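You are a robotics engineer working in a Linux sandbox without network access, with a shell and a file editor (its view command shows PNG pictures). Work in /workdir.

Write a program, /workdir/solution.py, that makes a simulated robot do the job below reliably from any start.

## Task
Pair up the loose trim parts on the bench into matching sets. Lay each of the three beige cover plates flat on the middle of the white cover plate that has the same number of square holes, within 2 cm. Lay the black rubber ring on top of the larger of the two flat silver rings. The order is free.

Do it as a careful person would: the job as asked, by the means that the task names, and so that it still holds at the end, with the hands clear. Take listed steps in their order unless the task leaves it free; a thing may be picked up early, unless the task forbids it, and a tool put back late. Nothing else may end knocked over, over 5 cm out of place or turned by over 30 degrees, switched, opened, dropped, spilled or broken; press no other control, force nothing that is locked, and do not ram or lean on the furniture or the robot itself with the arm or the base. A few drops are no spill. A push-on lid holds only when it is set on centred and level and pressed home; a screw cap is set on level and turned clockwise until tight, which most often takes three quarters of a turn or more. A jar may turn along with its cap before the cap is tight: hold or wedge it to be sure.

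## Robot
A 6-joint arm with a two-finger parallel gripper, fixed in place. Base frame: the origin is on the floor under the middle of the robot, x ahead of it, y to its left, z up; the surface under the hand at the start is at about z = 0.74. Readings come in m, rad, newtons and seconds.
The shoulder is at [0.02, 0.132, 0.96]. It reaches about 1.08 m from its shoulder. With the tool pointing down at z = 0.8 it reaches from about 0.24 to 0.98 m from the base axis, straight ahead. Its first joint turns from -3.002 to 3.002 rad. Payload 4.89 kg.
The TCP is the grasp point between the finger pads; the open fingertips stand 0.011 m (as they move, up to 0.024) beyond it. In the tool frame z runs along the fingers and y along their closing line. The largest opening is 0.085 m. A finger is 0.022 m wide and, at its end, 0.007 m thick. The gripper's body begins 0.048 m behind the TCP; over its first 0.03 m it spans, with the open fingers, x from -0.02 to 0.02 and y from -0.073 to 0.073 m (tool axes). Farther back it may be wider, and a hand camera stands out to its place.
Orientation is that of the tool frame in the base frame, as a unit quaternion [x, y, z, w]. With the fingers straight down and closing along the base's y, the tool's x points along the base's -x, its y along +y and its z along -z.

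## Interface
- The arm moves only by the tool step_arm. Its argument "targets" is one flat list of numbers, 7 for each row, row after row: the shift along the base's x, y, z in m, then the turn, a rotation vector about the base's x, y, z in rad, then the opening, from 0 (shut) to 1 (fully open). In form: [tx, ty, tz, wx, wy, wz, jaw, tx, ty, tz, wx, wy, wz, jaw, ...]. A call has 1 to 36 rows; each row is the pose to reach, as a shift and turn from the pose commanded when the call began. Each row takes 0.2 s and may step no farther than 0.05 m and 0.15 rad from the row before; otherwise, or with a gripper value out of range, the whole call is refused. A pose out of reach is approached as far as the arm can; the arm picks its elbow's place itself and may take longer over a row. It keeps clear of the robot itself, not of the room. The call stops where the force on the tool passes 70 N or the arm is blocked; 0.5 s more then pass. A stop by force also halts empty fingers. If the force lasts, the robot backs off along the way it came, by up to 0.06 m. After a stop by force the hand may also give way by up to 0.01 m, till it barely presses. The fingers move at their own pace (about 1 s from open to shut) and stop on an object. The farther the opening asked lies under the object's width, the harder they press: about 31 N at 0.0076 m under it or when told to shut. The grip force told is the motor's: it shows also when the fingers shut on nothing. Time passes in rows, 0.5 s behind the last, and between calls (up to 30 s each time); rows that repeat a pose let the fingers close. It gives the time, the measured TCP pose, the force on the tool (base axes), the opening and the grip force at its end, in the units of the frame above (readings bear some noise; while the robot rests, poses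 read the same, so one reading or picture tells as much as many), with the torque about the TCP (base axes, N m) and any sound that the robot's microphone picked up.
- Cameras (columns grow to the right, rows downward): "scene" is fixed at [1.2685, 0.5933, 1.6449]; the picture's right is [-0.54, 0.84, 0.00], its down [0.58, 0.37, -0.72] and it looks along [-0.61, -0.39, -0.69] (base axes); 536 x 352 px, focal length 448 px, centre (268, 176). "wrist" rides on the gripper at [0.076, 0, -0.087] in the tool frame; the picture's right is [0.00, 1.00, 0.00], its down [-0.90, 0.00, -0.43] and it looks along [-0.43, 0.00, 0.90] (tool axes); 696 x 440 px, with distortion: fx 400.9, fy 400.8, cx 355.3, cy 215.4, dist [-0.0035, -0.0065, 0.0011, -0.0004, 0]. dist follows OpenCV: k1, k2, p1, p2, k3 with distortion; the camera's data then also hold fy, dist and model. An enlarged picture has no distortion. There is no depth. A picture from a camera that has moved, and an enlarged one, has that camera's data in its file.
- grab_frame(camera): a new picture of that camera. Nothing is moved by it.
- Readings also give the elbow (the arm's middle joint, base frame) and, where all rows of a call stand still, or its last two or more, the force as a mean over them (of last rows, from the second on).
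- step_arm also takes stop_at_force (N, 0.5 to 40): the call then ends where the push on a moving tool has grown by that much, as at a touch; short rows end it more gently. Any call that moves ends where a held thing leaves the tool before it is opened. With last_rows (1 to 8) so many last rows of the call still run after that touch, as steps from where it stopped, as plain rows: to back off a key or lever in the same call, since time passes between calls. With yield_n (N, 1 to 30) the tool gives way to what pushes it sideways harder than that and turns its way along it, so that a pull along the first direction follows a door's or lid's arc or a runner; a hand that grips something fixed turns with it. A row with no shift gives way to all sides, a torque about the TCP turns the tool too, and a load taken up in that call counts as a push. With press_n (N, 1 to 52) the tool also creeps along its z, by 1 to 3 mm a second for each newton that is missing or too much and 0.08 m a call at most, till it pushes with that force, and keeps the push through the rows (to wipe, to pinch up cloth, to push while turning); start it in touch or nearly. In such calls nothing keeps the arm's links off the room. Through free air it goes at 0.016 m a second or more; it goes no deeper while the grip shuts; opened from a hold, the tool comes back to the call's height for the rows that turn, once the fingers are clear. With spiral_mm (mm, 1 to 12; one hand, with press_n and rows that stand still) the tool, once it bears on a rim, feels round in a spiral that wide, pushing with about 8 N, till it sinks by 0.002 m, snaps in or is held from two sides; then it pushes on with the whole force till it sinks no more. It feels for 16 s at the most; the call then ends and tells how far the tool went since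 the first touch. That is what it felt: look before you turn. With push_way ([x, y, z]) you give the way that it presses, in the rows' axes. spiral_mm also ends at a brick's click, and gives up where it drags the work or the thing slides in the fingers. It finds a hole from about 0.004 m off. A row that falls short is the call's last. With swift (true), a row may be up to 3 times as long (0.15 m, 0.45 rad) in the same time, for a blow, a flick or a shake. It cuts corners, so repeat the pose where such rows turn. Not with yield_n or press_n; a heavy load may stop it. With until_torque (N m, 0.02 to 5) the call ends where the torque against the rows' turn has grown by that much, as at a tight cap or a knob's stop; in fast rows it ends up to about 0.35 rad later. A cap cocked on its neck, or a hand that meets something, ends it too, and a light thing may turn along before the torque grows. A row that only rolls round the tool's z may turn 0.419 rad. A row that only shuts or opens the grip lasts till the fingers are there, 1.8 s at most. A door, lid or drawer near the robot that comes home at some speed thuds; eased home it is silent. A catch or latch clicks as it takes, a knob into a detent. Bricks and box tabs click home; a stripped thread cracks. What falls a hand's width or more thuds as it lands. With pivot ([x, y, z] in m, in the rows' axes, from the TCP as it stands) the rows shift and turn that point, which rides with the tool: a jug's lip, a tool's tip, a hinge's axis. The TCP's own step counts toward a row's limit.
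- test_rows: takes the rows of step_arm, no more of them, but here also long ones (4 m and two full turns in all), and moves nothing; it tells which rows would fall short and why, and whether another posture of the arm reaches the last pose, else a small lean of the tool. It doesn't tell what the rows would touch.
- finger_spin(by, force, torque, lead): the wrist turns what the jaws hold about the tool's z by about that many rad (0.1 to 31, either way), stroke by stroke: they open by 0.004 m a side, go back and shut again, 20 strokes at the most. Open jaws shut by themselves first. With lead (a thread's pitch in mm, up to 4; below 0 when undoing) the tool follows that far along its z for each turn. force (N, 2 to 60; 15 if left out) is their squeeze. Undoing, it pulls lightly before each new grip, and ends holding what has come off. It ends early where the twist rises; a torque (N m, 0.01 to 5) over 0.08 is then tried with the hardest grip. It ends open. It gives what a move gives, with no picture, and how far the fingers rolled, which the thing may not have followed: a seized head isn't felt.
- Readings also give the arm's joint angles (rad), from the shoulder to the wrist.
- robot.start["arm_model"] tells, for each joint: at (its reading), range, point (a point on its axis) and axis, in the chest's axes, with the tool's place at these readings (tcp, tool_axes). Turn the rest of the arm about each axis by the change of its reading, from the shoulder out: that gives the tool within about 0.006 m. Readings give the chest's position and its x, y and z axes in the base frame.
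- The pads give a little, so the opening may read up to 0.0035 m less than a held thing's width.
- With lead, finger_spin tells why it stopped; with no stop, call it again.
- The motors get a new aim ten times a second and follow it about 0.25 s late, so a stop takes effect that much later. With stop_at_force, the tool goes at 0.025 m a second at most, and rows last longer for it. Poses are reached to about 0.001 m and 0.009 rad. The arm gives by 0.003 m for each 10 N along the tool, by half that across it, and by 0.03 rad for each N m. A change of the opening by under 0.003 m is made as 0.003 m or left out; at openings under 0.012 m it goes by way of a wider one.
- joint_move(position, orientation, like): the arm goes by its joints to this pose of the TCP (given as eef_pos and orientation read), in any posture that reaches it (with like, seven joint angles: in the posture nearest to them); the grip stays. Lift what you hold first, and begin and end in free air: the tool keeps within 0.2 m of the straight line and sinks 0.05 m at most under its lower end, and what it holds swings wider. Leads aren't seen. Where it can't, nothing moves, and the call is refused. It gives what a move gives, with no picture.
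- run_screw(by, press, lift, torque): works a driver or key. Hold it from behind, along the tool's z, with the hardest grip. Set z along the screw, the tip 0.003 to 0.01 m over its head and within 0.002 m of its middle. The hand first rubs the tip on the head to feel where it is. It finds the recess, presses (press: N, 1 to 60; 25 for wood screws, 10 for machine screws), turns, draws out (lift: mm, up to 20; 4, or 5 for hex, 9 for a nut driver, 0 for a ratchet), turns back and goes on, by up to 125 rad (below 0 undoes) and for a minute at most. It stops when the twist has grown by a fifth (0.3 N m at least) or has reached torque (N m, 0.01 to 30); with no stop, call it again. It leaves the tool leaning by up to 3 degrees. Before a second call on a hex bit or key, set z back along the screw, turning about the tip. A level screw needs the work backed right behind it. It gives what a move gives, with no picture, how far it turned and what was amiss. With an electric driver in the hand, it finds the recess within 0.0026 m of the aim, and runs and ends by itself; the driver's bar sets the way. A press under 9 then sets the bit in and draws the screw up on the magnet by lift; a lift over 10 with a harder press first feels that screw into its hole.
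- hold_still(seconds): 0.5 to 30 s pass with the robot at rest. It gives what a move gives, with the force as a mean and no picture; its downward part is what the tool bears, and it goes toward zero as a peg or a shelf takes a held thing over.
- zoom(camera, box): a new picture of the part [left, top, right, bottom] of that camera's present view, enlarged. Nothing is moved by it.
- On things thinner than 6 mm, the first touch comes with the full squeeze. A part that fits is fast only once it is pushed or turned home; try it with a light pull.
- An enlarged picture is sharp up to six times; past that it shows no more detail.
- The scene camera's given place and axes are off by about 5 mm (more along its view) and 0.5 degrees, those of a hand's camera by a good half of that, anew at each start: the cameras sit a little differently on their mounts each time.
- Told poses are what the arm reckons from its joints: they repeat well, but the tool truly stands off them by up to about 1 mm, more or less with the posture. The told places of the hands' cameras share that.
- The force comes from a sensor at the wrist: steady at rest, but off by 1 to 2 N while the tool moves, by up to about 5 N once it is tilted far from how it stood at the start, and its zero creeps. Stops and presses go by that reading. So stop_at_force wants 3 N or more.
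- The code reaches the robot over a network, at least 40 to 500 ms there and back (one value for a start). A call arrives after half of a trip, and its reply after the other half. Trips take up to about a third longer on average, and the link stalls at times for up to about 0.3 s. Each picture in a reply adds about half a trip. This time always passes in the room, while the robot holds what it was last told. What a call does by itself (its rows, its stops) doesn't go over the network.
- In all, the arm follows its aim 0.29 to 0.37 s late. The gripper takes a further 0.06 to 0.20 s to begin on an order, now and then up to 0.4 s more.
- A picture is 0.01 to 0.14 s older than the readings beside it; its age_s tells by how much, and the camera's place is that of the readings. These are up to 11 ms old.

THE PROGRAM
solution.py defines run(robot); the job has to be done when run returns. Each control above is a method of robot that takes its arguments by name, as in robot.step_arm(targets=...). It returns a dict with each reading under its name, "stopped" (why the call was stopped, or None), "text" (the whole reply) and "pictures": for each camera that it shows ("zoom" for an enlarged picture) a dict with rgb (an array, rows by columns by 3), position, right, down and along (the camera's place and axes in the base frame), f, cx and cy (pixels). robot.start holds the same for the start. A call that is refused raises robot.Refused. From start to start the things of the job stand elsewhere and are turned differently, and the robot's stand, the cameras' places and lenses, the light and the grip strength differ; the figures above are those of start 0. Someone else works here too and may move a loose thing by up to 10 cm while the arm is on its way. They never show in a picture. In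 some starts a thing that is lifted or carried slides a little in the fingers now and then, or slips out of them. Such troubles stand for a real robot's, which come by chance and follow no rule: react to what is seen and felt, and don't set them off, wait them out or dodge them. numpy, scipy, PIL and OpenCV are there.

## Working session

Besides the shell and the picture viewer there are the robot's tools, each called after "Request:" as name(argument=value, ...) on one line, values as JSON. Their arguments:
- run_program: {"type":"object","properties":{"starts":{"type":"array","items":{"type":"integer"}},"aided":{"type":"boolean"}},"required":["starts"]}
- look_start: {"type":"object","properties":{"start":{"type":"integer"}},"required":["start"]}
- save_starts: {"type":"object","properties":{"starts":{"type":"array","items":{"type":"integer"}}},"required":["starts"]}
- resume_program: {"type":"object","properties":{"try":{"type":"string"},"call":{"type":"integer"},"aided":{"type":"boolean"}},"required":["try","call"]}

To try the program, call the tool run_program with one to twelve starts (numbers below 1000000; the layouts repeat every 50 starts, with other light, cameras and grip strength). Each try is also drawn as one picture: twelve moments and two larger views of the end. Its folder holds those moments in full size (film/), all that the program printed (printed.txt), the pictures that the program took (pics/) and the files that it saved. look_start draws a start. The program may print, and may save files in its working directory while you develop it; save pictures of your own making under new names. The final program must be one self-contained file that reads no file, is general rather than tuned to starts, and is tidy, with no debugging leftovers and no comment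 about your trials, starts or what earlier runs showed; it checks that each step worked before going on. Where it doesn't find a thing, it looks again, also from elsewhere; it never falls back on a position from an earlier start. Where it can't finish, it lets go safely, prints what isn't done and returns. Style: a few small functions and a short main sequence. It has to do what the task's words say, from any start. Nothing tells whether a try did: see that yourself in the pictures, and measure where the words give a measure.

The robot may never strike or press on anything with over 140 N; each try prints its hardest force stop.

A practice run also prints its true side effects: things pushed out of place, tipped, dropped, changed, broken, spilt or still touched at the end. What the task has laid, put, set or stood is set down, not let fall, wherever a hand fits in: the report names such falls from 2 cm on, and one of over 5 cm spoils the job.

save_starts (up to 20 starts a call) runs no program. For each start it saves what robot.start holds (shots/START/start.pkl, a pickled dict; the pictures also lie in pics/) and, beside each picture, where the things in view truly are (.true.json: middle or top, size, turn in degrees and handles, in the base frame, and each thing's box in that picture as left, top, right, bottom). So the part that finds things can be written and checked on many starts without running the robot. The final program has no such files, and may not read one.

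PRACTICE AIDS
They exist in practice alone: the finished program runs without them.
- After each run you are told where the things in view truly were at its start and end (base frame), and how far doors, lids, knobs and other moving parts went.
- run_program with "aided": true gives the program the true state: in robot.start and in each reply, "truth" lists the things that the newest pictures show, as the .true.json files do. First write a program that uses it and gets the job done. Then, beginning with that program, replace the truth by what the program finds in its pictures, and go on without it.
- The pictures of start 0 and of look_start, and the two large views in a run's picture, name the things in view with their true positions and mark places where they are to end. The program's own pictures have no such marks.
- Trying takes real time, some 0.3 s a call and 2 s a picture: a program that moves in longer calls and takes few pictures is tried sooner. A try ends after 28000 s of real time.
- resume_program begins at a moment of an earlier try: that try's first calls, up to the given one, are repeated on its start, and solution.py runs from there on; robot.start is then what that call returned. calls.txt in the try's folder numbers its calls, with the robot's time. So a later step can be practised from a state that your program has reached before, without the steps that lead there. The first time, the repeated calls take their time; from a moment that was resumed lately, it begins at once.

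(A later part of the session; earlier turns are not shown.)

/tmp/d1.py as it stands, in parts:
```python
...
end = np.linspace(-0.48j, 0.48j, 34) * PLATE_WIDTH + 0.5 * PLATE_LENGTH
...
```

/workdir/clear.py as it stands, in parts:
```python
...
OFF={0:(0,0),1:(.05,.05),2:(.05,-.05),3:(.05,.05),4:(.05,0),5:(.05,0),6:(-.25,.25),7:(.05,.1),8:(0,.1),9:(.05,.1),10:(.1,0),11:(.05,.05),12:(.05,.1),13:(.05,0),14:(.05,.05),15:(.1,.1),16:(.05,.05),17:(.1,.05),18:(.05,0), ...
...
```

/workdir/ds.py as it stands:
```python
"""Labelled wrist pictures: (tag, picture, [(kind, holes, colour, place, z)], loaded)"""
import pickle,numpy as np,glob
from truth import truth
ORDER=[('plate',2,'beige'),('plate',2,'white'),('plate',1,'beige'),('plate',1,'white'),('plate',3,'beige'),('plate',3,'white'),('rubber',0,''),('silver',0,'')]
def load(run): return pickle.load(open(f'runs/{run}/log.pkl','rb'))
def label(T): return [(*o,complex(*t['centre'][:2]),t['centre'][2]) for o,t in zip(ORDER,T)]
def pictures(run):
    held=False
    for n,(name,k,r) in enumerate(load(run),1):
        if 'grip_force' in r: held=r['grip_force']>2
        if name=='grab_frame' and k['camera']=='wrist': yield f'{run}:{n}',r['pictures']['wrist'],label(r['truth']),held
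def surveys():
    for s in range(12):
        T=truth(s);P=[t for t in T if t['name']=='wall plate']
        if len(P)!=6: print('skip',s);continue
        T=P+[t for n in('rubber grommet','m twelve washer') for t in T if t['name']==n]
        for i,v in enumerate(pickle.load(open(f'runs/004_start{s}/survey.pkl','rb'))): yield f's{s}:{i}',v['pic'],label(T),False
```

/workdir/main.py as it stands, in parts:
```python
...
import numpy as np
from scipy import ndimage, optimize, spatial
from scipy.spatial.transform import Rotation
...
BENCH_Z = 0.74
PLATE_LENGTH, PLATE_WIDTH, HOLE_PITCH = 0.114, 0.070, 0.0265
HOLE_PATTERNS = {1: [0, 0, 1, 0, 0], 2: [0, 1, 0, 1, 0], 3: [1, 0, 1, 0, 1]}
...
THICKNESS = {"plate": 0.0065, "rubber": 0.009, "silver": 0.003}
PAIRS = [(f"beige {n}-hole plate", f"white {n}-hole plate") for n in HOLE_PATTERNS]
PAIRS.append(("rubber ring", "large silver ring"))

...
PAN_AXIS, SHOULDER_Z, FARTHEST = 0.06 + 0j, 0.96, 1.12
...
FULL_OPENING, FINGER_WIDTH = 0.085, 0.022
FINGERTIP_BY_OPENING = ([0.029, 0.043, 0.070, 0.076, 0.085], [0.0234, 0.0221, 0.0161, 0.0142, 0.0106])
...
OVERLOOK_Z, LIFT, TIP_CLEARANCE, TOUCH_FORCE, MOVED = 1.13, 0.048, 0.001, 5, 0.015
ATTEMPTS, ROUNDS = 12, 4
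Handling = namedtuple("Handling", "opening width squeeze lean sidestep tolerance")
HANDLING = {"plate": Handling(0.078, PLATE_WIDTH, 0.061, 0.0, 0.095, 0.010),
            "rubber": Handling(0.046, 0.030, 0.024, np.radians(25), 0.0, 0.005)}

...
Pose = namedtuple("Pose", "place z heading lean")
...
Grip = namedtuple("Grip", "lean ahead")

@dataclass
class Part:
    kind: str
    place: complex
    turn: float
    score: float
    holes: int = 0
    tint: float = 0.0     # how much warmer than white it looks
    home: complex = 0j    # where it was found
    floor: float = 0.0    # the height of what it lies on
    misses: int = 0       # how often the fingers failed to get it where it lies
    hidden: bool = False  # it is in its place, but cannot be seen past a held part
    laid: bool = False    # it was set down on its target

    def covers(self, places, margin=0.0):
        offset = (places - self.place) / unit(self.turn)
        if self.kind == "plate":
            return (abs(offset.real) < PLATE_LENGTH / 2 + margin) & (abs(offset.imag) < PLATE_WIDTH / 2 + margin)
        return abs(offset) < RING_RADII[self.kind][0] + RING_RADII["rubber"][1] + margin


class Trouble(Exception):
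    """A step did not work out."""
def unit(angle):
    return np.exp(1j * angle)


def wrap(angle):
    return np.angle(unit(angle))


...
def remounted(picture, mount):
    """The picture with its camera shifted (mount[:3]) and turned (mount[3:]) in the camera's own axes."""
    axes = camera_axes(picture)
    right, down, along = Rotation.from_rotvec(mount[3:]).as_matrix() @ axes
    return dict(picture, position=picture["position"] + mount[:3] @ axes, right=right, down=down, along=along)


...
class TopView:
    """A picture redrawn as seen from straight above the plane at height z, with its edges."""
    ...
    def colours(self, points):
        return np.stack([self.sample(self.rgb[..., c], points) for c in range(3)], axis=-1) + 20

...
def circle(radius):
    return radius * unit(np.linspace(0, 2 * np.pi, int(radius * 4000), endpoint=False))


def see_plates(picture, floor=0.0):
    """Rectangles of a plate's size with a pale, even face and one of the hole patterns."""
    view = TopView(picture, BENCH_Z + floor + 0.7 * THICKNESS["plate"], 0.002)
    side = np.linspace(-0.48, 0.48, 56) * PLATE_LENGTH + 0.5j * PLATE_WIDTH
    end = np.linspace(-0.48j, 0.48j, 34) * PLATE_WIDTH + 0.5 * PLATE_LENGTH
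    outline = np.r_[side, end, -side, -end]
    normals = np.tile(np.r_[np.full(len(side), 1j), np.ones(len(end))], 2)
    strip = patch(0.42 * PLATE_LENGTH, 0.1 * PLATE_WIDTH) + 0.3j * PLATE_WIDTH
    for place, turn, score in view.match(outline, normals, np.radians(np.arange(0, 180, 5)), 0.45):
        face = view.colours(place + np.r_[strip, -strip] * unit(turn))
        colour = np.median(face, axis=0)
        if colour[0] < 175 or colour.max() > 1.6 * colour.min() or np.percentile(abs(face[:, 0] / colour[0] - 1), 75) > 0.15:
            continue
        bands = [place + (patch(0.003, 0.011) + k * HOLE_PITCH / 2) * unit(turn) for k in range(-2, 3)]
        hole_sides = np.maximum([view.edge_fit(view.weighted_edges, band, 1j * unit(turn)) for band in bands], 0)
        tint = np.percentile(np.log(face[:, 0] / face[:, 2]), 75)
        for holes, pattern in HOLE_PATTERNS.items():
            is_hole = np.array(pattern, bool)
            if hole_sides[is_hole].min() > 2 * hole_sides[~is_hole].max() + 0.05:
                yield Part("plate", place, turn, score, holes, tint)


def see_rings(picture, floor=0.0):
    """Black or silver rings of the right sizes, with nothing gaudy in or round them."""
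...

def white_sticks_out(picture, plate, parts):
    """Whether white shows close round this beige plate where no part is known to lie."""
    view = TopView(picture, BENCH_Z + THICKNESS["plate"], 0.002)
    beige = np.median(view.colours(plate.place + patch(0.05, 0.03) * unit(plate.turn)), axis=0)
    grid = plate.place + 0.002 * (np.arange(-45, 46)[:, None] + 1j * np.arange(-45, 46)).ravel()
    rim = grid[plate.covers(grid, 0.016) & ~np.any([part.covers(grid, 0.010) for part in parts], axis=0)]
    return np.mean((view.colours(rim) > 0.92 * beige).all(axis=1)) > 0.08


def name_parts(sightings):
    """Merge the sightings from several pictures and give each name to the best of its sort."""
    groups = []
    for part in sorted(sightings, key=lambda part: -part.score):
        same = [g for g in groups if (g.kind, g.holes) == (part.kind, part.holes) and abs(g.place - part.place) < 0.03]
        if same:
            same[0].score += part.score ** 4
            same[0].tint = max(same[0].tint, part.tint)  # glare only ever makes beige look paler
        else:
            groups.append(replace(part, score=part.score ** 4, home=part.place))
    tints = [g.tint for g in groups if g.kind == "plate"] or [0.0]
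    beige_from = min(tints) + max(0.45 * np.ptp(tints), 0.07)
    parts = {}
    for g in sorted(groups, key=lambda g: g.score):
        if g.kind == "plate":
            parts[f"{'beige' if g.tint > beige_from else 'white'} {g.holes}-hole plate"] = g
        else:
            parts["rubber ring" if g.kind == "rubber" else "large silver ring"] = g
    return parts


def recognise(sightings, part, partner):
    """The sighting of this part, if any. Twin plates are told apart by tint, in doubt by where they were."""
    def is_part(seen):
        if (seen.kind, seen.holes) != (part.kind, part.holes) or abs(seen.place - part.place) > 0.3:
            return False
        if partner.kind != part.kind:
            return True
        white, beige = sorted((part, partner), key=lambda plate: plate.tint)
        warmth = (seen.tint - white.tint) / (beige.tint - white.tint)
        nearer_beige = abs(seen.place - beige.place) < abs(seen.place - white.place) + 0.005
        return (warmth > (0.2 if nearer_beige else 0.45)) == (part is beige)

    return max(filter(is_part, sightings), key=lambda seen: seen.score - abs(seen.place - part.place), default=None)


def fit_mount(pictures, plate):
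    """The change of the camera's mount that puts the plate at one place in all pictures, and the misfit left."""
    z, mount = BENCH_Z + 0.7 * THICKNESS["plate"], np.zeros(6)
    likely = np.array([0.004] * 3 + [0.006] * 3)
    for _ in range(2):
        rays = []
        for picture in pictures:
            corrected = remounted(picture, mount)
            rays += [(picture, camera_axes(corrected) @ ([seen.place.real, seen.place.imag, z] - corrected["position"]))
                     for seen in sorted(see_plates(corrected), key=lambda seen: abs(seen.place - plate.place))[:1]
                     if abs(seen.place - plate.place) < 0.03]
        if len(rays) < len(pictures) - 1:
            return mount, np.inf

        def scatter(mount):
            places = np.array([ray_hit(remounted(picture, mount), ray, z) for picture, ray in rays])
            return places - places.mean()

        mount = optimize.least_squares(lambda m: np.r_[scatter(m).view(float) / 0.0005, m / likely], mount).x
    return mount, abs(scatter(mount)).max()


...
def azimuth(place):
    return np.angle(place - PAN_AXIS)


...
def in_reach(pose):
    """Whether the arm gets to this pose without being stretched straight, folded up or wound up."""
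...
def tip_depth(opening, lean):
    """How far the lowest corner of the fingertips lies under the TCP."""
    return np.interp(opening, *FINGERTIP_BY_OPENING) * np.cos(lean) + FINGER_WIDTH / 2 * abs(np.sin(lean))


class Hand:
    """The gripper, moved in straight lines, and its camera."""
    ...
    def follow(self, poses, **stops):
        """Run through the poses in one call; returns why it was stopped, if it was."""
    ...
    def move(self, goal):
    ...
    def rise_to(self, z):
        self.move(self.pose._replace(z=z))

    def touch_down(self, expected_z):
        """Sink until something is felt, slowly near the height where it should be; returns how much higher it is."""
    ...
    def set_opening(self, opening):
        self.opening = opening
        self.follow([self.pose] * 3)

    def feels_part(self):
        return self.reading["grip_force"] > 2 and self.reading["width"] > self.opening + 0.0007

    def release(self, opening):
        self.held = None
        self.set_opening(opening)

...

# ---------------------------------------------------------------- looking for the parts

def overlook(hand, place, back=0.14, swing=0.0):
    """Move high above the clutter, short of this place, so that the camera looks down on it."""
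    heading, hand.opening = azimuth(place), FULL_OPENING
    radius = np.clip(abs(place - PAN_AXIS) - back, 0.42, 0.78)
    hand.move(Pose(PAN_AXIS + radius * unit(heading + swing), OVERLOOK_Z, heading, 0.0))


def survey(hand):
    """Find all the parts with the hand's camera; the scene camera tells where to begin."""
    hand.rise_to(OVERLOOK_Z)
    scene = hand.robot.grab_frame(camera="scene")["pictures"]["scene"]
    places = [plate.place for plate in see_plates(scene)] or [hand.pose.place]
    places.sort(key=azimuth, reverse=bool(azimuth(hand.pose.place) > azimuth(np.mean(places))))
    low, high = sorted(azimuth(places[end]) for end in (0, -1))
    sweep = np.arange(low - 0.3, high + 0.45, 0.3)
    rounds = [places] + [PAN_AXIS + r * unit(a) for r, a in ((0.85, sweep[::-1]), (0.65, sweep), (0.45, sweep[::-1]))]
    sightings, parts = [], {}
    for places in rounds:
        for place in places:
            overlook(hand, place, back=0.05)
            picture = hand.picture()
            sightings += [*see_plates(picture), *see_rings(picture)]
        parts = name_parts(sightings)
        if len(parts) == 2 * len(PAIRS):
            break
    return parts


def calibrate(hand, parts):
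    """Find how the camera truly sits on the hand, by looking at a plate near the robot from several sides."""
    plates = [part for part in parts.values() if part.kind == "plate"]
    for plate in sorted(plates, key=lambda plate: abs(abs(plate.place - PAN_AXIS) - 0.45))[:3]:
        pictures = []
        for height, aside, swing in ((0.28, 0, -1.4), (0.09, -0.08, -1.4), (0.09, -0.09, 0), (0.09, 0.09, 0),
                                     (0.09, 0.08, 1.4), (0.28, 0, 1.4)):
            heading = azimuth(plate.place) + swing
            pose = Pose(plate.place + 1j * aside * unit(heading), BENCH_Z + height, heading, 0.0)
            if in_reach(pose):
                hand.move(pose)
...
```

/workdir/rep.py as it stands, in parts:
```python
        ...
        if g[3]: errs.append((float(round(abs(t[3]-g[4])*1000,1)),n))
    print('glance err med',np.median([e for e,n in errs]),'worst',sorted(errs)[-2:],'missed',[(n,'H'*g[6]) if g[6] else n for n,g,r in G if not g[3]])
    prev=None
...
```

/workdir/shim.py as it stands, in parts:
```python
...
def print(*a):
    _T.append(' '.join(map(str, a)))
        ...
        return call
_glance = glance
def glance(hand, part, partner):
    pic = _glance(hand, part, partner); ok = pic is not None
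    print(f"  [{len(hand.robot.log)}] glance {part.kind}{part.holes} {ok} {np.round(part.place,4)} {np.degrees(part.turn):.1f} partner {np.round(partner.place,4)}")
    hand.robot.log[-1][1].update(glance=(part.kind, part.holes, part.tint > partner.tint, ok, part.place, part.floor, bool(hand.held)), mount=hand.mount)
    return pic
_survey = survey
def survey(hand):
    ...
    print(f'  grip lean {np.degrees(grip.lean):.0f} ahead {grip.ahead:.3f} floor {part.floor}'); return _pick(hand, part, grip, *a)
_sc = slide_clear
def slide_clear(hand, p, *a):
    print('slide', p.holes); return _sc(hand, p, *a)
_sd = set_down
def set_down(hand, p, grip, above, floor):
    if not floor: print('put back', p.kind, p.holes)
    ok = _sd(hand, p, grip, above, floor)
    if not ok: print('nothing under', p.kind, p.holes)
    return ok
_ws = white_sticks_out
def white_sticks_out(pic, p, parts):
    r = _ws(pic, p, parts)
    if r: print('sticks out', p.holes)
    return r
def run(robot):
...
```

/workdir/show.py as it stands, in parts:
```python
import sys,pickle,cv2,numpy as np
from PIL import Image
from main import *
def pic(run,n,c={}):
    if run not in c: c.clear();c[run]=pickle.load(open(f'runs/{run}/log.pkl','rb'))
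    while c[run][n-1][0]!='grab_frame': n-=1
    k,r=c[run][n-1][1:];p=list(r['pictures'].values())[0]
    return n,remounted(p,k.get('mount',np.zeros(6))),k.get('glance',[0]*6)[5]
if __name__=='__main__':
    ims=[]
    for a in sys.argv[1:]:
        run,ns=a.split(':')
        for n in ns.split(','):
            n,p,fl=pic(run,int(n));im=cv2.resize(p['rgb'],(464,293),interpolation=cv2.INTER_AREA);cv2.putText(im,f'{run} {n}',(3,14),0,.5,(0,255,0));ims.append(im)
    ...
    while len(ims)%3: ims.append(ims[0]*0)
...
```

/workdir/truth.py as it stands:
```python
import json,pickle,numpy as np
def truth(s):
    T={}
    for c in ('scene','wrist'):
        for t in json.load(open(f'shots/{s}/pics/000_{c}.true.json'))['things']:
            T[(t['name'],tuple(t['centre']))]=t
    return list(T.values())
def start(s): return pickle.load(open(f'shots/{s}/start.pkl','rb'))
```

View /tmp/a.png

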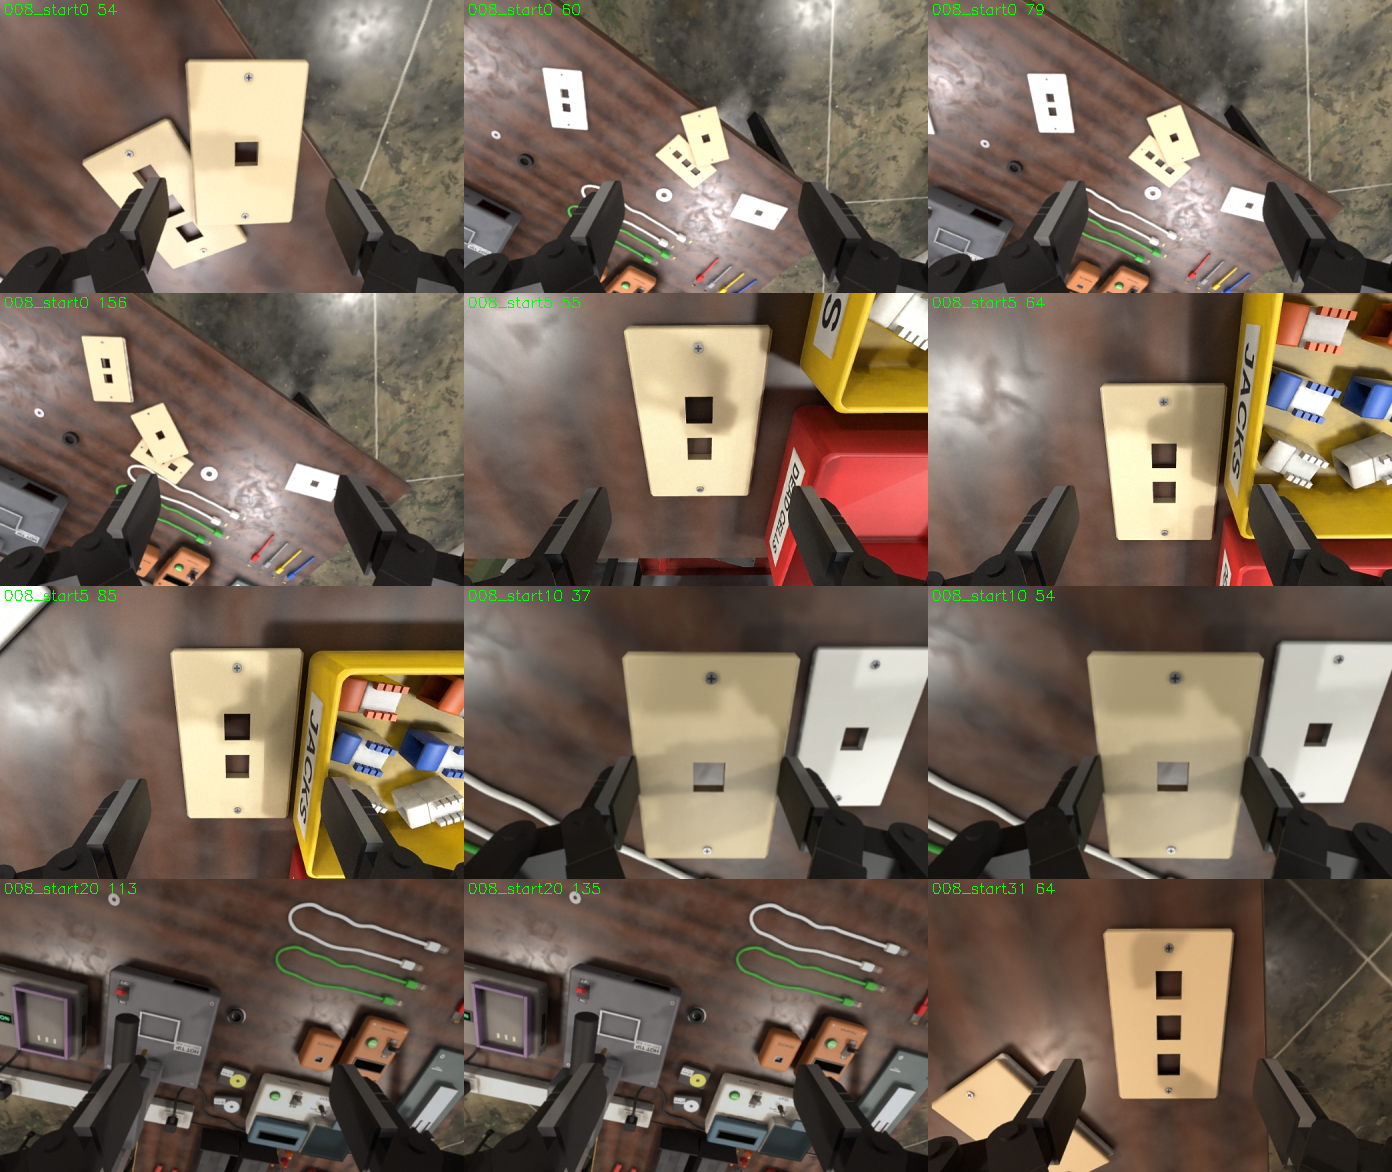

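```bash
cd /workdir && cat > /tmp/w1.py <<'E'
import sys;sys.path.insert(0,'/workdir')
from show import *
ims=[]
for run,n,c in (('008_start0',60,.59+.4j),('008_start5',53,.84-.5j),('008_start31',62,.71+.355j),('008_start10',70,.82-.57j),('008_start20',30,.4-.29j),('006_start6',40,.43-.34j),('008_start17',28,.97-.09j)):
    n,p,fl=pic(run,n);v=TopView(p,BENCH_Z,.002)
    G=c+(np.arange(-100,100)[:,None]+1j*np.arange(-100,100))*.002
    C=v.colours(G);L=np.log(cv2.GaussianBlur(C,(0,0),2));f=L[...,0]-2*L[...,1]+L[...,2]
    m=np.median(L.reshape(-1,3),0)
    wood=(f>.0)&(f<.4)&(L[...,0]<np.log(190))
    ims.append(np.vstack([(C-20).clip(0,255).astype(np.uint8),cv2.applyColorMap((128+f*400).clip(0,255).astype(np.uint8),cv2.COLORMAP_JET)[...,::-1],np.dstack([wood*255]*3).astype(np.uint8)]))
    print(run,n,np.percentile(f,[25,50,75]).round(2))
Image.fromarray(np.hstack(ims)).save('/tmp/a.png')
E
python /tmp/w1.py
```

```text
008_start0 60 [-0.06  0.01  0.1 ]
008_start5 53 [-0.06  0.06  0.09]
008_start31 62 [-0.05  0.01  0.08]
008_start10 65 [-0.01  0.01  0.09]
008_start20 30 [0.01 0.07 0.1 ]
006_start6 40 [0.   0.04 0.08]
008_start17 28 [0.   0.04 0.06]
```

View /tmp/a.png

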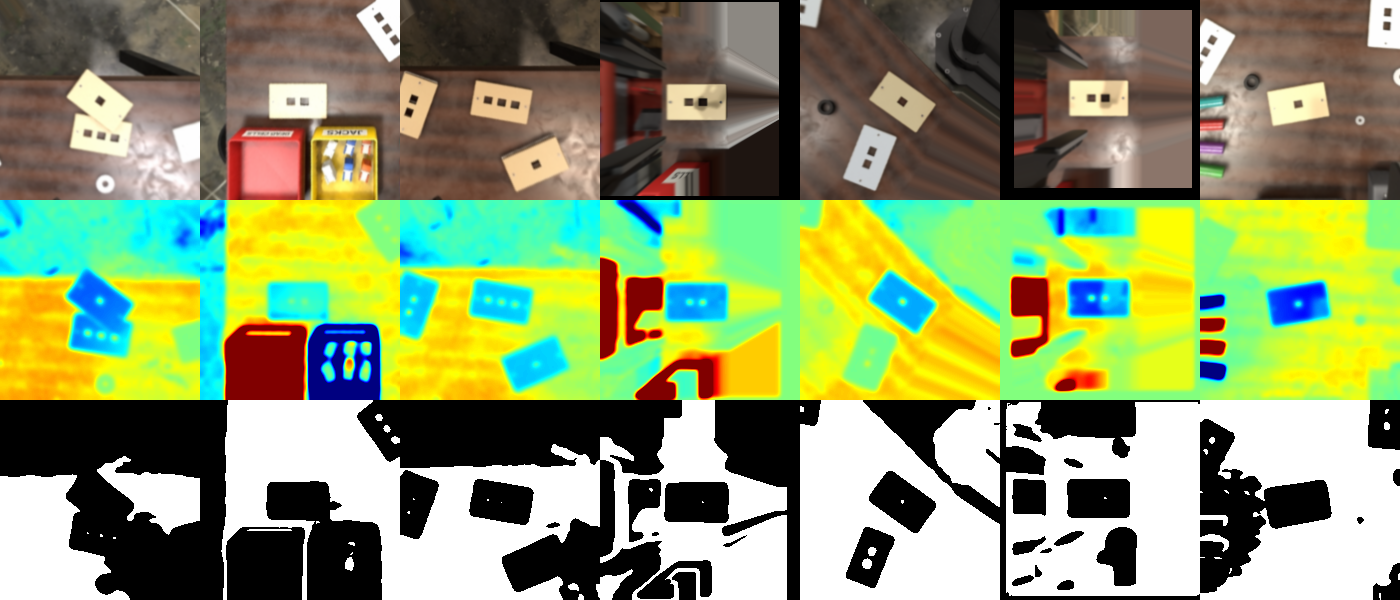

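```bash
cd /workdir && cat clear.py | head -30; python - <<'E'
from ds import *
seen={}
for run in('008_start0',):
    for n,k,r in load(run):
        for t in r.get('truth',[]): seen.setdefault((t['name'],round(t['centre'][1],1) if 'plate' not in t['name'] else 0),t)
for k,t in seen.items():
    if 'size' in t and t.get('foot_top_z',[0,0])[1]>.765: print(t['name'],t['centre'],t['size'],t.get('yaw'),t.get('foot_top_z'))
E
```

```text
import numpy as np
from truth import *
OFF={0:(0,0),1:(.05,.05),2:(.05,-.05),3:(.05,.05),4:(.05,0),5:(.05,0),6:(-.25,.25),7:(.05,.1),8:(0,.1),9:(.05,.1),10:(.1,0),11:(.05,.05),12:(.05,.1),13:(.05,0),14:(.05,.05),15:(.1,.1),16:(.05,.05),17:(.1,.05),18:(.05,0),19:(.05,.05),21:(.1,.1),22:(0,.05),23:(0,.1),24:(.1,0),25:(0,.15),26:(.1,.15),27:(.05,.1),28:(.05,.05),29:(.1,-.05),30:(.05,.05),31:(.1,.05),32:(0,0),33:(.05,0),34:(.05,.05),35:(0,.05)}
def seg(a,b,n=12): return np.linspace(a,b,n)
def links(p,z,h,lean):
    d=np.array([np.cos(h),np.sin(h),0]);Z=np.array([0,0,1.]);y=np.cross(Z,d)
    tz=d*np.sin(lean)-Z*np.cos(lean);tx=np.cross(y,tz);T=np.array([p.real,p.imag,z]);W=T-.242*tz
    rel=W[0]-.06+1j*W[1];pan=np.angle(rel)-np.arcsin(.134/abs(rel));u=np.array([np.cos(pan),np.sin(pan),0]);n=np.cross(Z,u)
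    a5=np.cross(tz,n);a5/=np.linalg.norm(a5);W1=W-.1*a5
    reach=np.hypot((W1-[.06,0,0])@u,W1[2]-.96)
    return reach,[(seg(T-.08*tz,W-.02*tz),.044),(seg(W,W1-.02*a5),.044),(seg(W1,W1-.15*n),.044),(seg(T-.087*tz,T-.087*tz+.076*tx),.022),(seg(T-.06*tz+.055*y,T-.06*tz-.055*y),.022)]
def clearance(L,o):
    H=seg(np.array([.985+o[0],.09+o[1],.963]),np.array([1.2+o[0],.09+o[1],.97]),30)
    return min(np.linalg.norm(P[:,None]-H,axis=2).min()-r-.014 for P,r in L)
if __name__=='__main__':
  rng=np.random.default_rng(0)
  for lean in(15,20,25,30):
   for mode in('pan','normal'):
    res=[];mv=[]
    for s,o in OFF.items():
        T={t['name']:t['centre'][0]+1j*t['centre'][1] for t in truth(s)}
        def run(a,b):
            hd=lambda p:np.angle(p-.06)-.15 if mode=='pan' else 0
            L=np.radians(lean)
            return min([clearance(links(p,.765,hd(p),L)[1],o) for p in(a,b)]+[clearance(links(p,.815,hd(p),L)[1],o) for p in np.linspace(a,b,10)])
        a,b=T['rubber grommet'],T['m twelve washer'];res.append((round(run(a,b),3),s))
        for k in range(10):
            d=rng.uniform(.03,.1)*np.exp(1j*rng.uniform(0,6.3));q=(a if k%2 else b)+d-o[0]-1j*o[1]
            if q.real>.97 and -.03<q.imag<.21 or q.real>1.05: continue
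            mv.append(run(a+d,b) if k%2 else run(a,b+d))
keystone jack [0.867, -0.451, 0.755] [0.017, 0.031, 0.022] -107.0 [0.744, 0.766]
insert press [1.11, 0.09, 0.885] [0.19, 0.21, 0.29] -90.0 [0.74, 1.03]
keystone jack [0.866, -0.42, 0.755] [0.017, 0.031, 0.022] -98.0 [0.744, 0.766]
jacks bin [0.915, -0.46, 0.762] [0.12, 0.15, 0.045] -90.0 [0.74, 0.785]
dead cells bin [0.915, -0.605, 0.762] [0.13, 0.15, 0.045] -90.0 [0.74, 0.785]
tester remote [1.07, 0.4, 0.758] [0.06, 0.08, 0.036] -90.0 [0.74, 0.776]
rubber grommet [0.772, 0.408, 0.793] [0.03, 0.03, 0.009] 140.0 [0.788, 0.798]
pack charger [1.13, -0.14, 0.77] [0.18, 0.15, 0.06] -90.0 [0.74, 0.8]
```

```bash
cd /workdir && cat > /tmp/lay.py <<'E'
import sys;sys.path.insert(0,'/workdir')
from clear import *
import cv2
from PIL import Image
im=np.full((800,1600,3),255,np.uint8)
P=lambda q:(int((q.imag+.75)*1000),int((q.real-.5)*1000))
def rect(x0,x1,y0,y1,c): cv2.rectangle(im,P(x0+1j*y0),P(x1+1j*y1),c,2)
rect(1.005,1.215,-.005,.185,(0,0,0));rect(.84,.99,-.52,-.40,(0,0,0));rect(.84,.99,-.67,-.54,(0,0,0));rect(1.055,1.205,-.23,-.05,(0,0,0));rect(1.03,1.11,.37,.43,(0,0,0));rect(.86,1.01,-.355,-.285,(150,150,150))
cv2.line(im,P(.59-.75j),P(.59+.85j),(0,0,0));cv2.circle(im,P(.98+.09j),13,(255,0,255),2)
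for s in range(36):
    T=truth(s);B=[t for t in T if t['name']=='wall plate']
    if s==20:
        f=lambda c:(complex(*c[:2])-(.778-.58j))*np.exp(1j*np.pi/4)+(1.11+.09j)
    else: f=lambda c:complex(*c[:2])-complex(*OFF[s])
    for i,t in enumerate(B): cv2.circle(im,P(f(t['centre'])),5,(200,150,0) if i%2==0 else (0,120,255),-1)
    g,w=[[f(t['centre']) for t in T if t['name']==n] for n in('rubber grommet','m twelve washer')]
    if g and w:
        cv2.line(im,P(g[0]),P(w[0]),(0,160,0));cv2.circle(im,P(g[0]),6,(0,0,0),-1);cv2.circle(im,P(w[0]),6,(255,0,0),-1);cv2.putText(im,str(s),P(w[0]+.008j),0,.45,(0,0,0))
Image.fromarray(im[:750]).resize((1280,600)).save('/tmp/a.png')
E
python /tmp/lay.py
```

```text
(no output)
```

View /tmp/a.png

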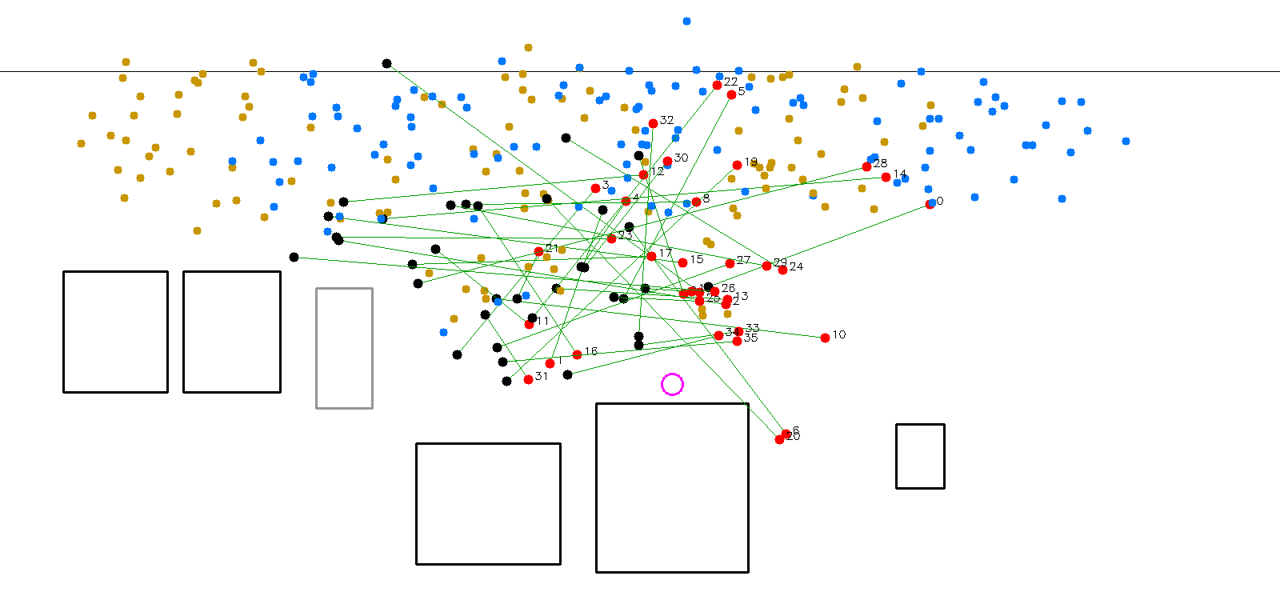

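```bash
cd /workdir && cp main.py main_v2.py && python - <<'E'
s=open('main.py').read()
a=s.index('# ---------------------------------------------------------------- looking for the parts')
s=s[:a]+'''# ---------------------------------------------------------------- looking for the parts

def overlook(hand, place, back=0.14, swing=0.0):
    """Move high above the clutter, short of this place, so that the camera looks down on it."""
    if hand.pose.z < OVERLOOK_Z - 0.01 and place != hand.pose.place:
        overlook(hand, hand.pose.place)
    heading, hand.opening = azimuth(place), FULL_OPENING
    radius = np.clip(abs(place - PAN_AXIS) - back, 0.42, 0.78)
    hand.move(Pose(PAN_AXIS + radius * unit(heading + swing), OVERLOOK_Z, heading, 0.0))


def survey(hand):
    """Find all the parts with the hand's camera; the scene camera tells where to begin."""
    overlook(hand, hand.pose.place)
    scene = hand.robot.grab_frame(camera="scene")["pictures"]["scene"]
    places = [plate.place for plate in see_plates(scene)] or [hand.pose.place]
    places.sort(key=azimuth, reverse=bool(azimuth(hand.pose.place) > azimuth(np.mean(places))))
    low, high = sorted(azimuth(places[end]) for end in (0, -1))
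    sweep = np.arange(low - 0.45, high + 0.6, 0.3)
    rounds = [places] + [PAN_AXIS + r * unit(a) for r, a in ((0.85, sweep[::-1]), (0.65, sweep), (0.45, sweep[::-1]))]
    sightings, parts = [], {}
    for places in rounds:
        for place in places:
            overlook(hand, place, back=0.05)
            picture = hand.picture()
            sightings += [*see_plates(picture), *see_rings(picture)]
        parts = name_parts(sightings)
        if len(parts) == 2 * len(PAIRS):
            break
    return parts


def calibrate(hand, parts):
    """Find how the camera truly sits on the hand, by looking at a plate near the robot from several sides."""
    plates = [part for part in parts if part.kind == "plate"]
    for plate in sorted(plates, key=lambda plate: abs(abs(plate.place - PAN_AXIS) - 0.55))[:3]:
        overlook(hand, plate.place)
        pictures = []
        for height, aside, swing in ((0.28, 0, -1.4), (0.09, -0.08, -1.4), (0.09, -0.09, 0), (0.09, 0.09, 0),
                                     (0.09, 0.08, 1.4), (0.28, 0, 1.4)):
            heading = azimuth(plate.place) + swing
            pose = Pose(plate.place + 1j * aside * unit(heading), BENCH_Z + height, heading, 0.0)
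            if in_reach(pose):
                hand.move(pose)
                pictures.append(hand.picture())
        mount, misfit = fit_mount(pictures, plate)
        if misfit < 0.002:
            hand.mount = mount
            return


def glance(hand, part):
    """Take a picture and bring the places of the part and its partner up to date; returns it if it shows the part."""
    picture = remounted(hand.picture(), hand.mount)
    sightings = list((see_plates if part.kind == "plate" else see_rings)(picture, part.floor))
    found = {known: recognise(sightings, known) for known in (part, part.partner) if known is not hand.held}
    for known, seen in found.items():
        if seen:
            known.misses *= abs(seen.place - known.place) < MOVED
            known.place, known.turn = seen.place, seen.turn
    return picture if found[part] else None


def search(hand, part):
    """Look for a part from above, from one side after the other; returns the picture that shows it, if any."""
    for back, swing in ((0.14, 0.0), (0.1, 0.2), (0.1, -0.2), (0.25, 0.0)):
        overlook(hand, part.place, back, swing)
        picture = glance(hand, part)
        if picture:
            return picture
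    return None


def find(hand, part):
    picture = search(hand, part)
    if not picture:
        raise Trouble("not to be seen")
    return picture


# ---------------------------------------------------------------- handling the parts

def hover(part, grip, heading):
    """The pose from which the hand sinks to take a part from this place, or to lay one there."""
    z = BENCH_Z + tip_depth(PLATE_WIDTH if part.kind == "plate" else 0.0, grip.lean) + TIP_CLEARANCE + LIFT
    return Pose(part.place + grip.ahead * unit(heading), z, heading, grip.lean)


def approach(part, grip, skew_allowed):
    """Cost and hover pose of the best heading. The camera should stay on the robot's side of the hand."""
    outward = azimuth(part.place) - 0.15
    if part.kind != "plate":
        outward += (0.0, -0.7, 0.7)[part.misses % 3]
    options = [(np.inf, None)]
    for step in np.radians(np.arange(0, 360, 15 if skew_allowed or part.kind != "plate" else 180)):
        heading = (part.turn if part.kind == "plate" else outward) + step
        pose = hover(part, grip, heading)
        if in_reach(pose) and in_reach(pose._replace(z=pose.z - LIFT)):
            skew = abs(np.sin(step)) if part.kind == "plate" else 0.0
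            options.append((0.1 * abs(wrap(heading - outward)) ** 2 + (2 + 3 * skew) * (skew > 0.01), pose))
    return min(options, key=lambda option: option[0])


def choose_grip(part, goal):
    """The plainest grip that reaches both places; a plate may be held nearer to one end."""
    handling = HANDLING[part.kind]
    options = []
    for lean in np.radians(np.arange(-35, 41, 5)):
        pads = np.interp(handling.width, *FINGERTIP_BY_OPENING) * np.sin(lean) - 0.3 * FINGER_WIDTH * np.sign(lean)
        for shift in np.linspace(-0.03, 0.03, 5) if part.kind == "plate" else [0.0]:
            grip = Grip(lean, shift - pads)
            cost = 6 * abs(lean - handling.lean) + 1000 * shift ** 2
            options.append((cost + approach(part, grip, False)[0] + approach(goal, grip, True)[0], grip))
    cost, grip = min(options, key=lambda option: option[0])
    if cost == np.inf:
        raise Trouble("out of the arm's reach")
    return grip


def floor_under(part, parts):
    """The height of whatever lies under the middle of the part."""
    under = [other for other in parts if other is not part and other.kind != "rubber" and other.covers(part.place)]
    return max((other.floor + THICKNESS[other.kind] for other in under), default=0.0)


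def hover_over(hand, part, goal):
    """Get right above the part, following it if it has been moved; returns the grip to take."""
    settled = False
    for _ in range(5):
        grip, place, turn = choose_grip(part, goal), part.place, part.turn
        hand.opening = min(HANDLING[part.kind].opening + 0.003 * part.misses, FULL_OPENING)
        hand.move(approach(part, grip, False)[1])
        if settled:
            return grip
        if not glance(hand, part):
            find(hand, part)
        settled = abs(part.place - place) < MOVED and abs(np.sin(part.turn - turn)) < 0.1
    raise Trouble("it does not stay in its place")


def slide(hand, plate, way):
    """Draw a plate along the bench with the shut fingertips."""
    above = hand.pose._replace(place=hand.pose.place + 0.02 * way / abs(way))
    hand.opening = 0.0
    hand.move(above)
    hand.touch_down(BENCH_Z + plate.floor + THICKNESS["plate"] + tip_depth(0.0, above.lean))
    start = hand.pose
    hand.follow([start._replace(place=start.place + share * way) for share in np.linspace(0, 1, 11)], press_n=TOUCH_FORCE)
    hand.rise_to(above.z)


def pick(hand, part, grip):
    """Feel for the bench beside the part, close the fingers just above what it lies on, and lift it."""
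    handling, above = HANDLING[part.kind], hand.pose
    higher = hand.touch_down(BENCH_Z + part.floor + tip_depth(hand.reading["width"], grip.lean))
    if higher < 0.6 * THICKNESS[part.kind]:
        floor = part.floor + (max(higher, 0.0) if part.floor else higher)
        hand.rise_to(BENCH_Z + floor + TIP_CLEARANCE + tip_depth(handling.width, grip.lean))
        hand.set_opening(handling.squeeze)
    if not hand.feels_part() or hand.reading["width"] > handling.width + 0.003:
        part.misses += 1
        raise Trouble("the fingers did not get round it")
    hand.held, part.laid, part.doubt = part, False, 0.4
    hand.move(above)


def carry(hand, end, parts):
    """Go to this pose by way of the clear strip of the bench that the plates were found on."""
    homes = np.array([part.home.place for part in parts if part.kind == "plate"])
    inward = 1j * unit(np.angle(np.sum((homes - homes.mean()) ** 2)) / 2)
    inward *= np.sign((homes.mean() / inward).real)
    for pose in (hand.pose, end):
        too_deep = ((pose.place - homes.mean()) / inward).real - 0.1
        corner = pose._replace(place=pose.place - too_deep * inward)
        if too_deep > 0.02 and abs(end.place - hand.pose.place) > 0.08 and in_reach(corner):
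            hand.move(corner)
    hand.move(end)


def lay(hand, part, grip, goal, parts):
    """Carry the held part to the goal, lower it until it rests there, let go and rise."""
    carry(hand, approach(goal, grip, True)[1], parts)
    if goal is part.partner and glance(hand, goal):
        hand.move(approach(goal, grip, True)[1] or hand.pose)
    above, floor = hand.pose, THICKNESS[goal.kind] * (goal is part.partner)
    higher = hand.touch_down(above.z - LIFT + floor)
    part.place, part.turn, part.floor = above.place - grip.ahead * unit(above.heading), above.heading, floor
    part.laid = goal is part.partner and higher > -0.004
    hand.release(HANDLING[part.kind].opening)
    hand.move(above)


def transfer(hand, part, parts):
    """Lay the part on its partner. If it hides a partner that has been moved, lay it aside; if it is hemmed in, free it."""
    partner_seen = search(hand, part.partner)
    picture = find(hand, part)
    goal = part.home if not partner_seen and white_sticks_out(picture, part, parts) else part.partner
    part.floor = floor_under(part, parts)
    grip = hover_over(hand, part, goal)
    part.floor = floor_under(part, parts)
    if part.kind == "plate" and part.misses % 2:
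        part.misses += 1
        slide(hand, part, clearest_way(picture, part))
    else:
        pick(hand, part, grip)
        lay(hand, part, grip, goal, parts)


def is_paired(hand, part, parts):
    """Look, from above and from near by, whether the part that was laid lies on the middle of its partner."""
    if not part.laid or white_sticks_out(find(hand, part), part, parts):
        return False
    hand.move(approach(part, choose_grip(part, part), True)[1])
    glance(hand, part)
    return abs(part.place - part.partner.place) < HANDLING[part.kind].tolerance


def recover(hand):
    """Set down whatever is held, open the fingers and get clear of the bench."""
    try:
        if hand.held:
            hand.touch_down(BENCH_Z + tip_depth(hand.reading["width"], hand.pose.lean))
    except Trouble as trouble:
        print("While setting down:", trouble)
    hand.release(min(hand.reading["width"] + 0.008, FULL_OPENING) if hand.feels_part() else hand.opening)
    hand.follow([hand.pose._replace(z=max(hand.pose.z, min(hand.pose.z + 0.045, BENCH_Z + 0.075)))] * 2)


def pair_up(hand, name, parts):
    """Work on one pair until it is seen to be right; tells whether it is."""
    for _ in range(ATTEMPTS):
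        try:
            if is_paired(hand, parts[name], parts.values()):
                return True
            transfer(hand, parts[name], parts.values())
        except Trouble as trouble:
            print(f"The {name}: {trouble}.")
            recover(hand)
    return False


def run(robot):
    hand, done = Hand(robot), []
    try:
        parts = survey(hand)
        calibrate(hand, parts.values())
        names = [name for name in PAIRS if name in parts and parts[name].partner]
        for repeat in range(ROUNDS):  # a further round checks that the work on one pair did not upset another
            done = [name for name in names if pair_up(hand, name, parts)]
            if repeat and done == names:
                break
        overlook(hand, hand.pose.place, back=0.25)
    except (Trouble, robot.Refused) as trouble:
        print("Stopping:", trouble)
        recover(hand)
    for name in PAIRS.keys() - done:
        print(f"Not done: the {name} on the {PAIRS[name]}.")
'''
s=s.replace("import ndimage, optimize, spatial","import ndimage, optimize")
s=s.replace('''PAIRS = [(f"beige {n}-hole plate", f"white {n}-hole plate") for n in HOLE_PATTERNS]
PAIRS.append(("rubber ring", "large silver ring"))''','''PAIRS = {**{f"beige {n}-hole plate": f"white {n}-hole plate" for n in HOLE_PATTERNS}, "rubber ring": "large silver ring"}''')
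s=s.replace('"opening width squeeze lean sidestep tolerance"','"opening width squeeze lean tolerance"').replace("0.061, 0.0, 0.095, 0.010","0.061, 0.0, 0.012").replace("np.radians(25), 0.0, 0.005","np.radians(25), 0.006")
s=s.replace("@dataclass\n","@dataclass(eq=False)\n")
a=s.index("    tint: float = 0.0");b=s.index("    def covers")
s=s[:a]+'''    tint: float = 0.0       # how much warmer than white it looks
    partner: "Part" = None  # the other part of its pair
    home: "Part" = None     # how it lay when it was found
    doubt: float = 0.13     # how far it may be from where it was last known
    floor: float = 0.0      # the height of what it lies on
    misses: int = 0         # how often the fingers failed to get it where it lies
    laid: bool = False      # whether it was set down on its partner

'''+s[b:]
s=s.replace("score=part.score ** 4, home=part.place)","score=part.score ** 4, home=part)")
s=s.replace('''"large silver ring"] = g
''','''"large silver ring"] = g
    for name, partner_name in PAIRS.items():
        if name in parts and partner_name in parts:
            parts[name].partner, parts[partner_name].partner = parts[partner_name], parts[name]
''')
a=s.index("def recognise");b=s.index("def fit_mount")
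s=s[:a]+'''def recognise(sightings, part):
    """The sighting of this part, if any. Twin plates are told apart by tint, in doubt by where they were."""
    def is_part(seen):
        plausible = abs(seen.place - part.place) < part.doubt or seen.score > 0.85
        if (seen.kind, seen.holes) != (part.kind, part.holes) or not plausible:
            return False
        if part.kind != "plate":
            return True
        white, beige = sorted((part, part.partner), key=lambda plate: plate.tint)
        warmth = (seen.tint - white.tint) / (beige.tint - white.tint)
        nearer_beige = abs(seen.place - beige.place) < abs(seen.place - white.place) + 0.005
        return (warmth > (0.2 if nearer_beige else 0.45)) == (part is beige)

    return max(filter(is_part, sightings), key=lambda seen: seen.score - abs(seen.place - part.place), default=None)


'''+s[b:]
a=s.index("def white_sticks_out");b=s.index("def name_parts")
s=s[:a]+'''def surroundings(place, radius):
    ticks = np.arange(-radius, radius, 0.002)
    return (place + ticks[:, None] + 1j * ticks).ravel()


def white_sticks_out(picture, part, parts):
    """Whether this is a plate with white showing close round it, where no part is known to lie."""
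    if part.kind != "plate":
        return False
    view, grid = TopView(picture, BENCH_Z + THICKNESS["plate"], 0.002), surroundings(part.place, 0.09)
    rim = grid[part.covers(grid, 0.016) & ~np.any([other.covers(grid, 0.010) for other in parts], axis=0)]
    beige = np.median(view.colours(grid[part.covers(grid)]), axis=0)
    return np.mean((view.colours(rim) > 0.92 * beige).all(axis=1)) > 0.08


def clearest_way(picture, plate):
    """The short slide that leaves the most bare wood round a plate. Dark things and the floor count as worst."""
    grid = surroundings(plate.place, 0.15)
    grid = grid[~plate.covers(grid, 0.004)]
    red, green, blue = TopView(picture, BENCH_Z, 0.002).colours(grid).T
    rosy = np.log(red * blue / green ** 2)
    bare = abs(rosy - np.median(rosy[(rosy > 0) & (rosy < 0.3)])) < 0.07
    clutter = np.where(bare, 0, np.where(blue > 150, 1, 3))
    ways = 0.04 * unit(np.radians(np.arange(0, 360, 15)))
    return min(ways, key=lambda way: sum(clutter[plate.covers(grid - way, margin)].sum() for margin in (0, 0.02)))


'''+s[b:]
s=s.replace("colour.max() > 1.6 * colour.min()","colour.max() > 2 * colour.min()")
s=s.replace("if len(rays) < len(pictures) - 1:","if len(rays) < max(4, len(pictures) - 1):")
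open('main.py','w').write(s)
t=open('shim.py').read()
a=t.index("_glance = glance");b=t.index("_survey = survey")
t=t[:a]+'''_glance = glance
def glance(hand, part):
    pic = _glance(hand, part); ok = pic is not None; partner = part.partner
    print(f"  [{len(hand.robot.log)}] glance {part.kind}{part.holes}{'b' if part.tint > partner.tint else ''} {ok} {np.round(part.place,4)} {np.degrees(part.turn):.1f} partner {np.round(partner.place,4)}")
    hand.robot.log[-1][1].update(glance=(part.kind, part.holes, part.tint > partner.tint, ok, part.place, part.floor, bool(hand.held)), mount=hand.mount)
    return pic
'''+t[b:]
a=t.index("_sc = slide_clear");b=t.index("_ws = ")
t=t[:a]+'''_sc = slide
def slide(hand, p, way):
    print('slide', p.holes, round(np.degrees(np.angle(way)))); return _sc(hand, p, way)
_lay = lay
def lay(hand, p, grip, goal, parts):
    if goal is not p.partner: print('put aside', p.kind, p.holes)
    _lay(hand, p, grip, goal, parts)
    if goal is p.partner and not p.laid: print('nothing under', p.kind, p.holes)
_ip = is_paired
def is_paired(hand, p, parts):
    r = _ip(hand, p, parts)
    if p.laid and not r: print('not paired', p.kind, p.holes)
    return r
'''+t[b:]
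open('shim.py','w').write(t)
r=open('rep.py').read()
r=r.replace("[(n,'H'*g[6]) if g[6] else n for n,g,r in G if not g[3]]","[n for n,g,r in G if not g[3] and not(g[6] and g[0]=='plate')][:14]")
open('rep.py','w').write(r)
E
cat main.py shim.py > solution.py; python -c "import solution"; wc -l main.py; cat > /tmp/t5.py <<'E'
import sys;sys.path.insert(0,'/workdir')
from show import *
ims=[]
for run,n,c in (('008_start0',60,.59+.4j),('008_start0',79,.614+.372j),('008_start0',156,.748+.278j),('008_start5',53,.84-.5j),('008_start5',83,.85-.41j),('006_start0',105,.666+.174j),('008_start31',62,.71+.355j)):
    n,p,fl=pic(run,n);pl=min(see_plates(p),key=lambda s:abs(s.place-c));way=clearest_way(p,pl)
    G=pl.place+(np.arange(-100,100)[:,None]+1j*np.arange(-100,100))*.002
    im=np.ascontiguousarray((TopView(p,BENCH_Z,.002).colours(G)-20).clip(0,255).astype(np.uint8));cv2.arrowedLine(im,(100,100),(int(100+way.imag*1000),int(100+way.real*1000)),(0,0,255),2);ims.append(im)
    print(run,n,white_sticks_out(p,pl,[pl]))
Image.fromarray(np.hstack(ims)).save('/tmp/a.png')
for run,n in(('008_start5',64),('008_start5',85),('008_start31',64)):
    n,p,fl=pic(run,n);print([(s.holes,np.round(s.place,3),round(s.score,2)) for s in see_plates(p)])
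E
python /tmp/t5.py | sed 's/np.float64//g'
```

```text
641 main.py
008_start0 60 True
008_start0 79 True
008_start0 156 True
008_start5 53 False
008_start5 83 False
006_start0 105 True
008_start31 62 False
[]
[]
[(3, np.complex128(0.712+0.356j), (0.9))]
```

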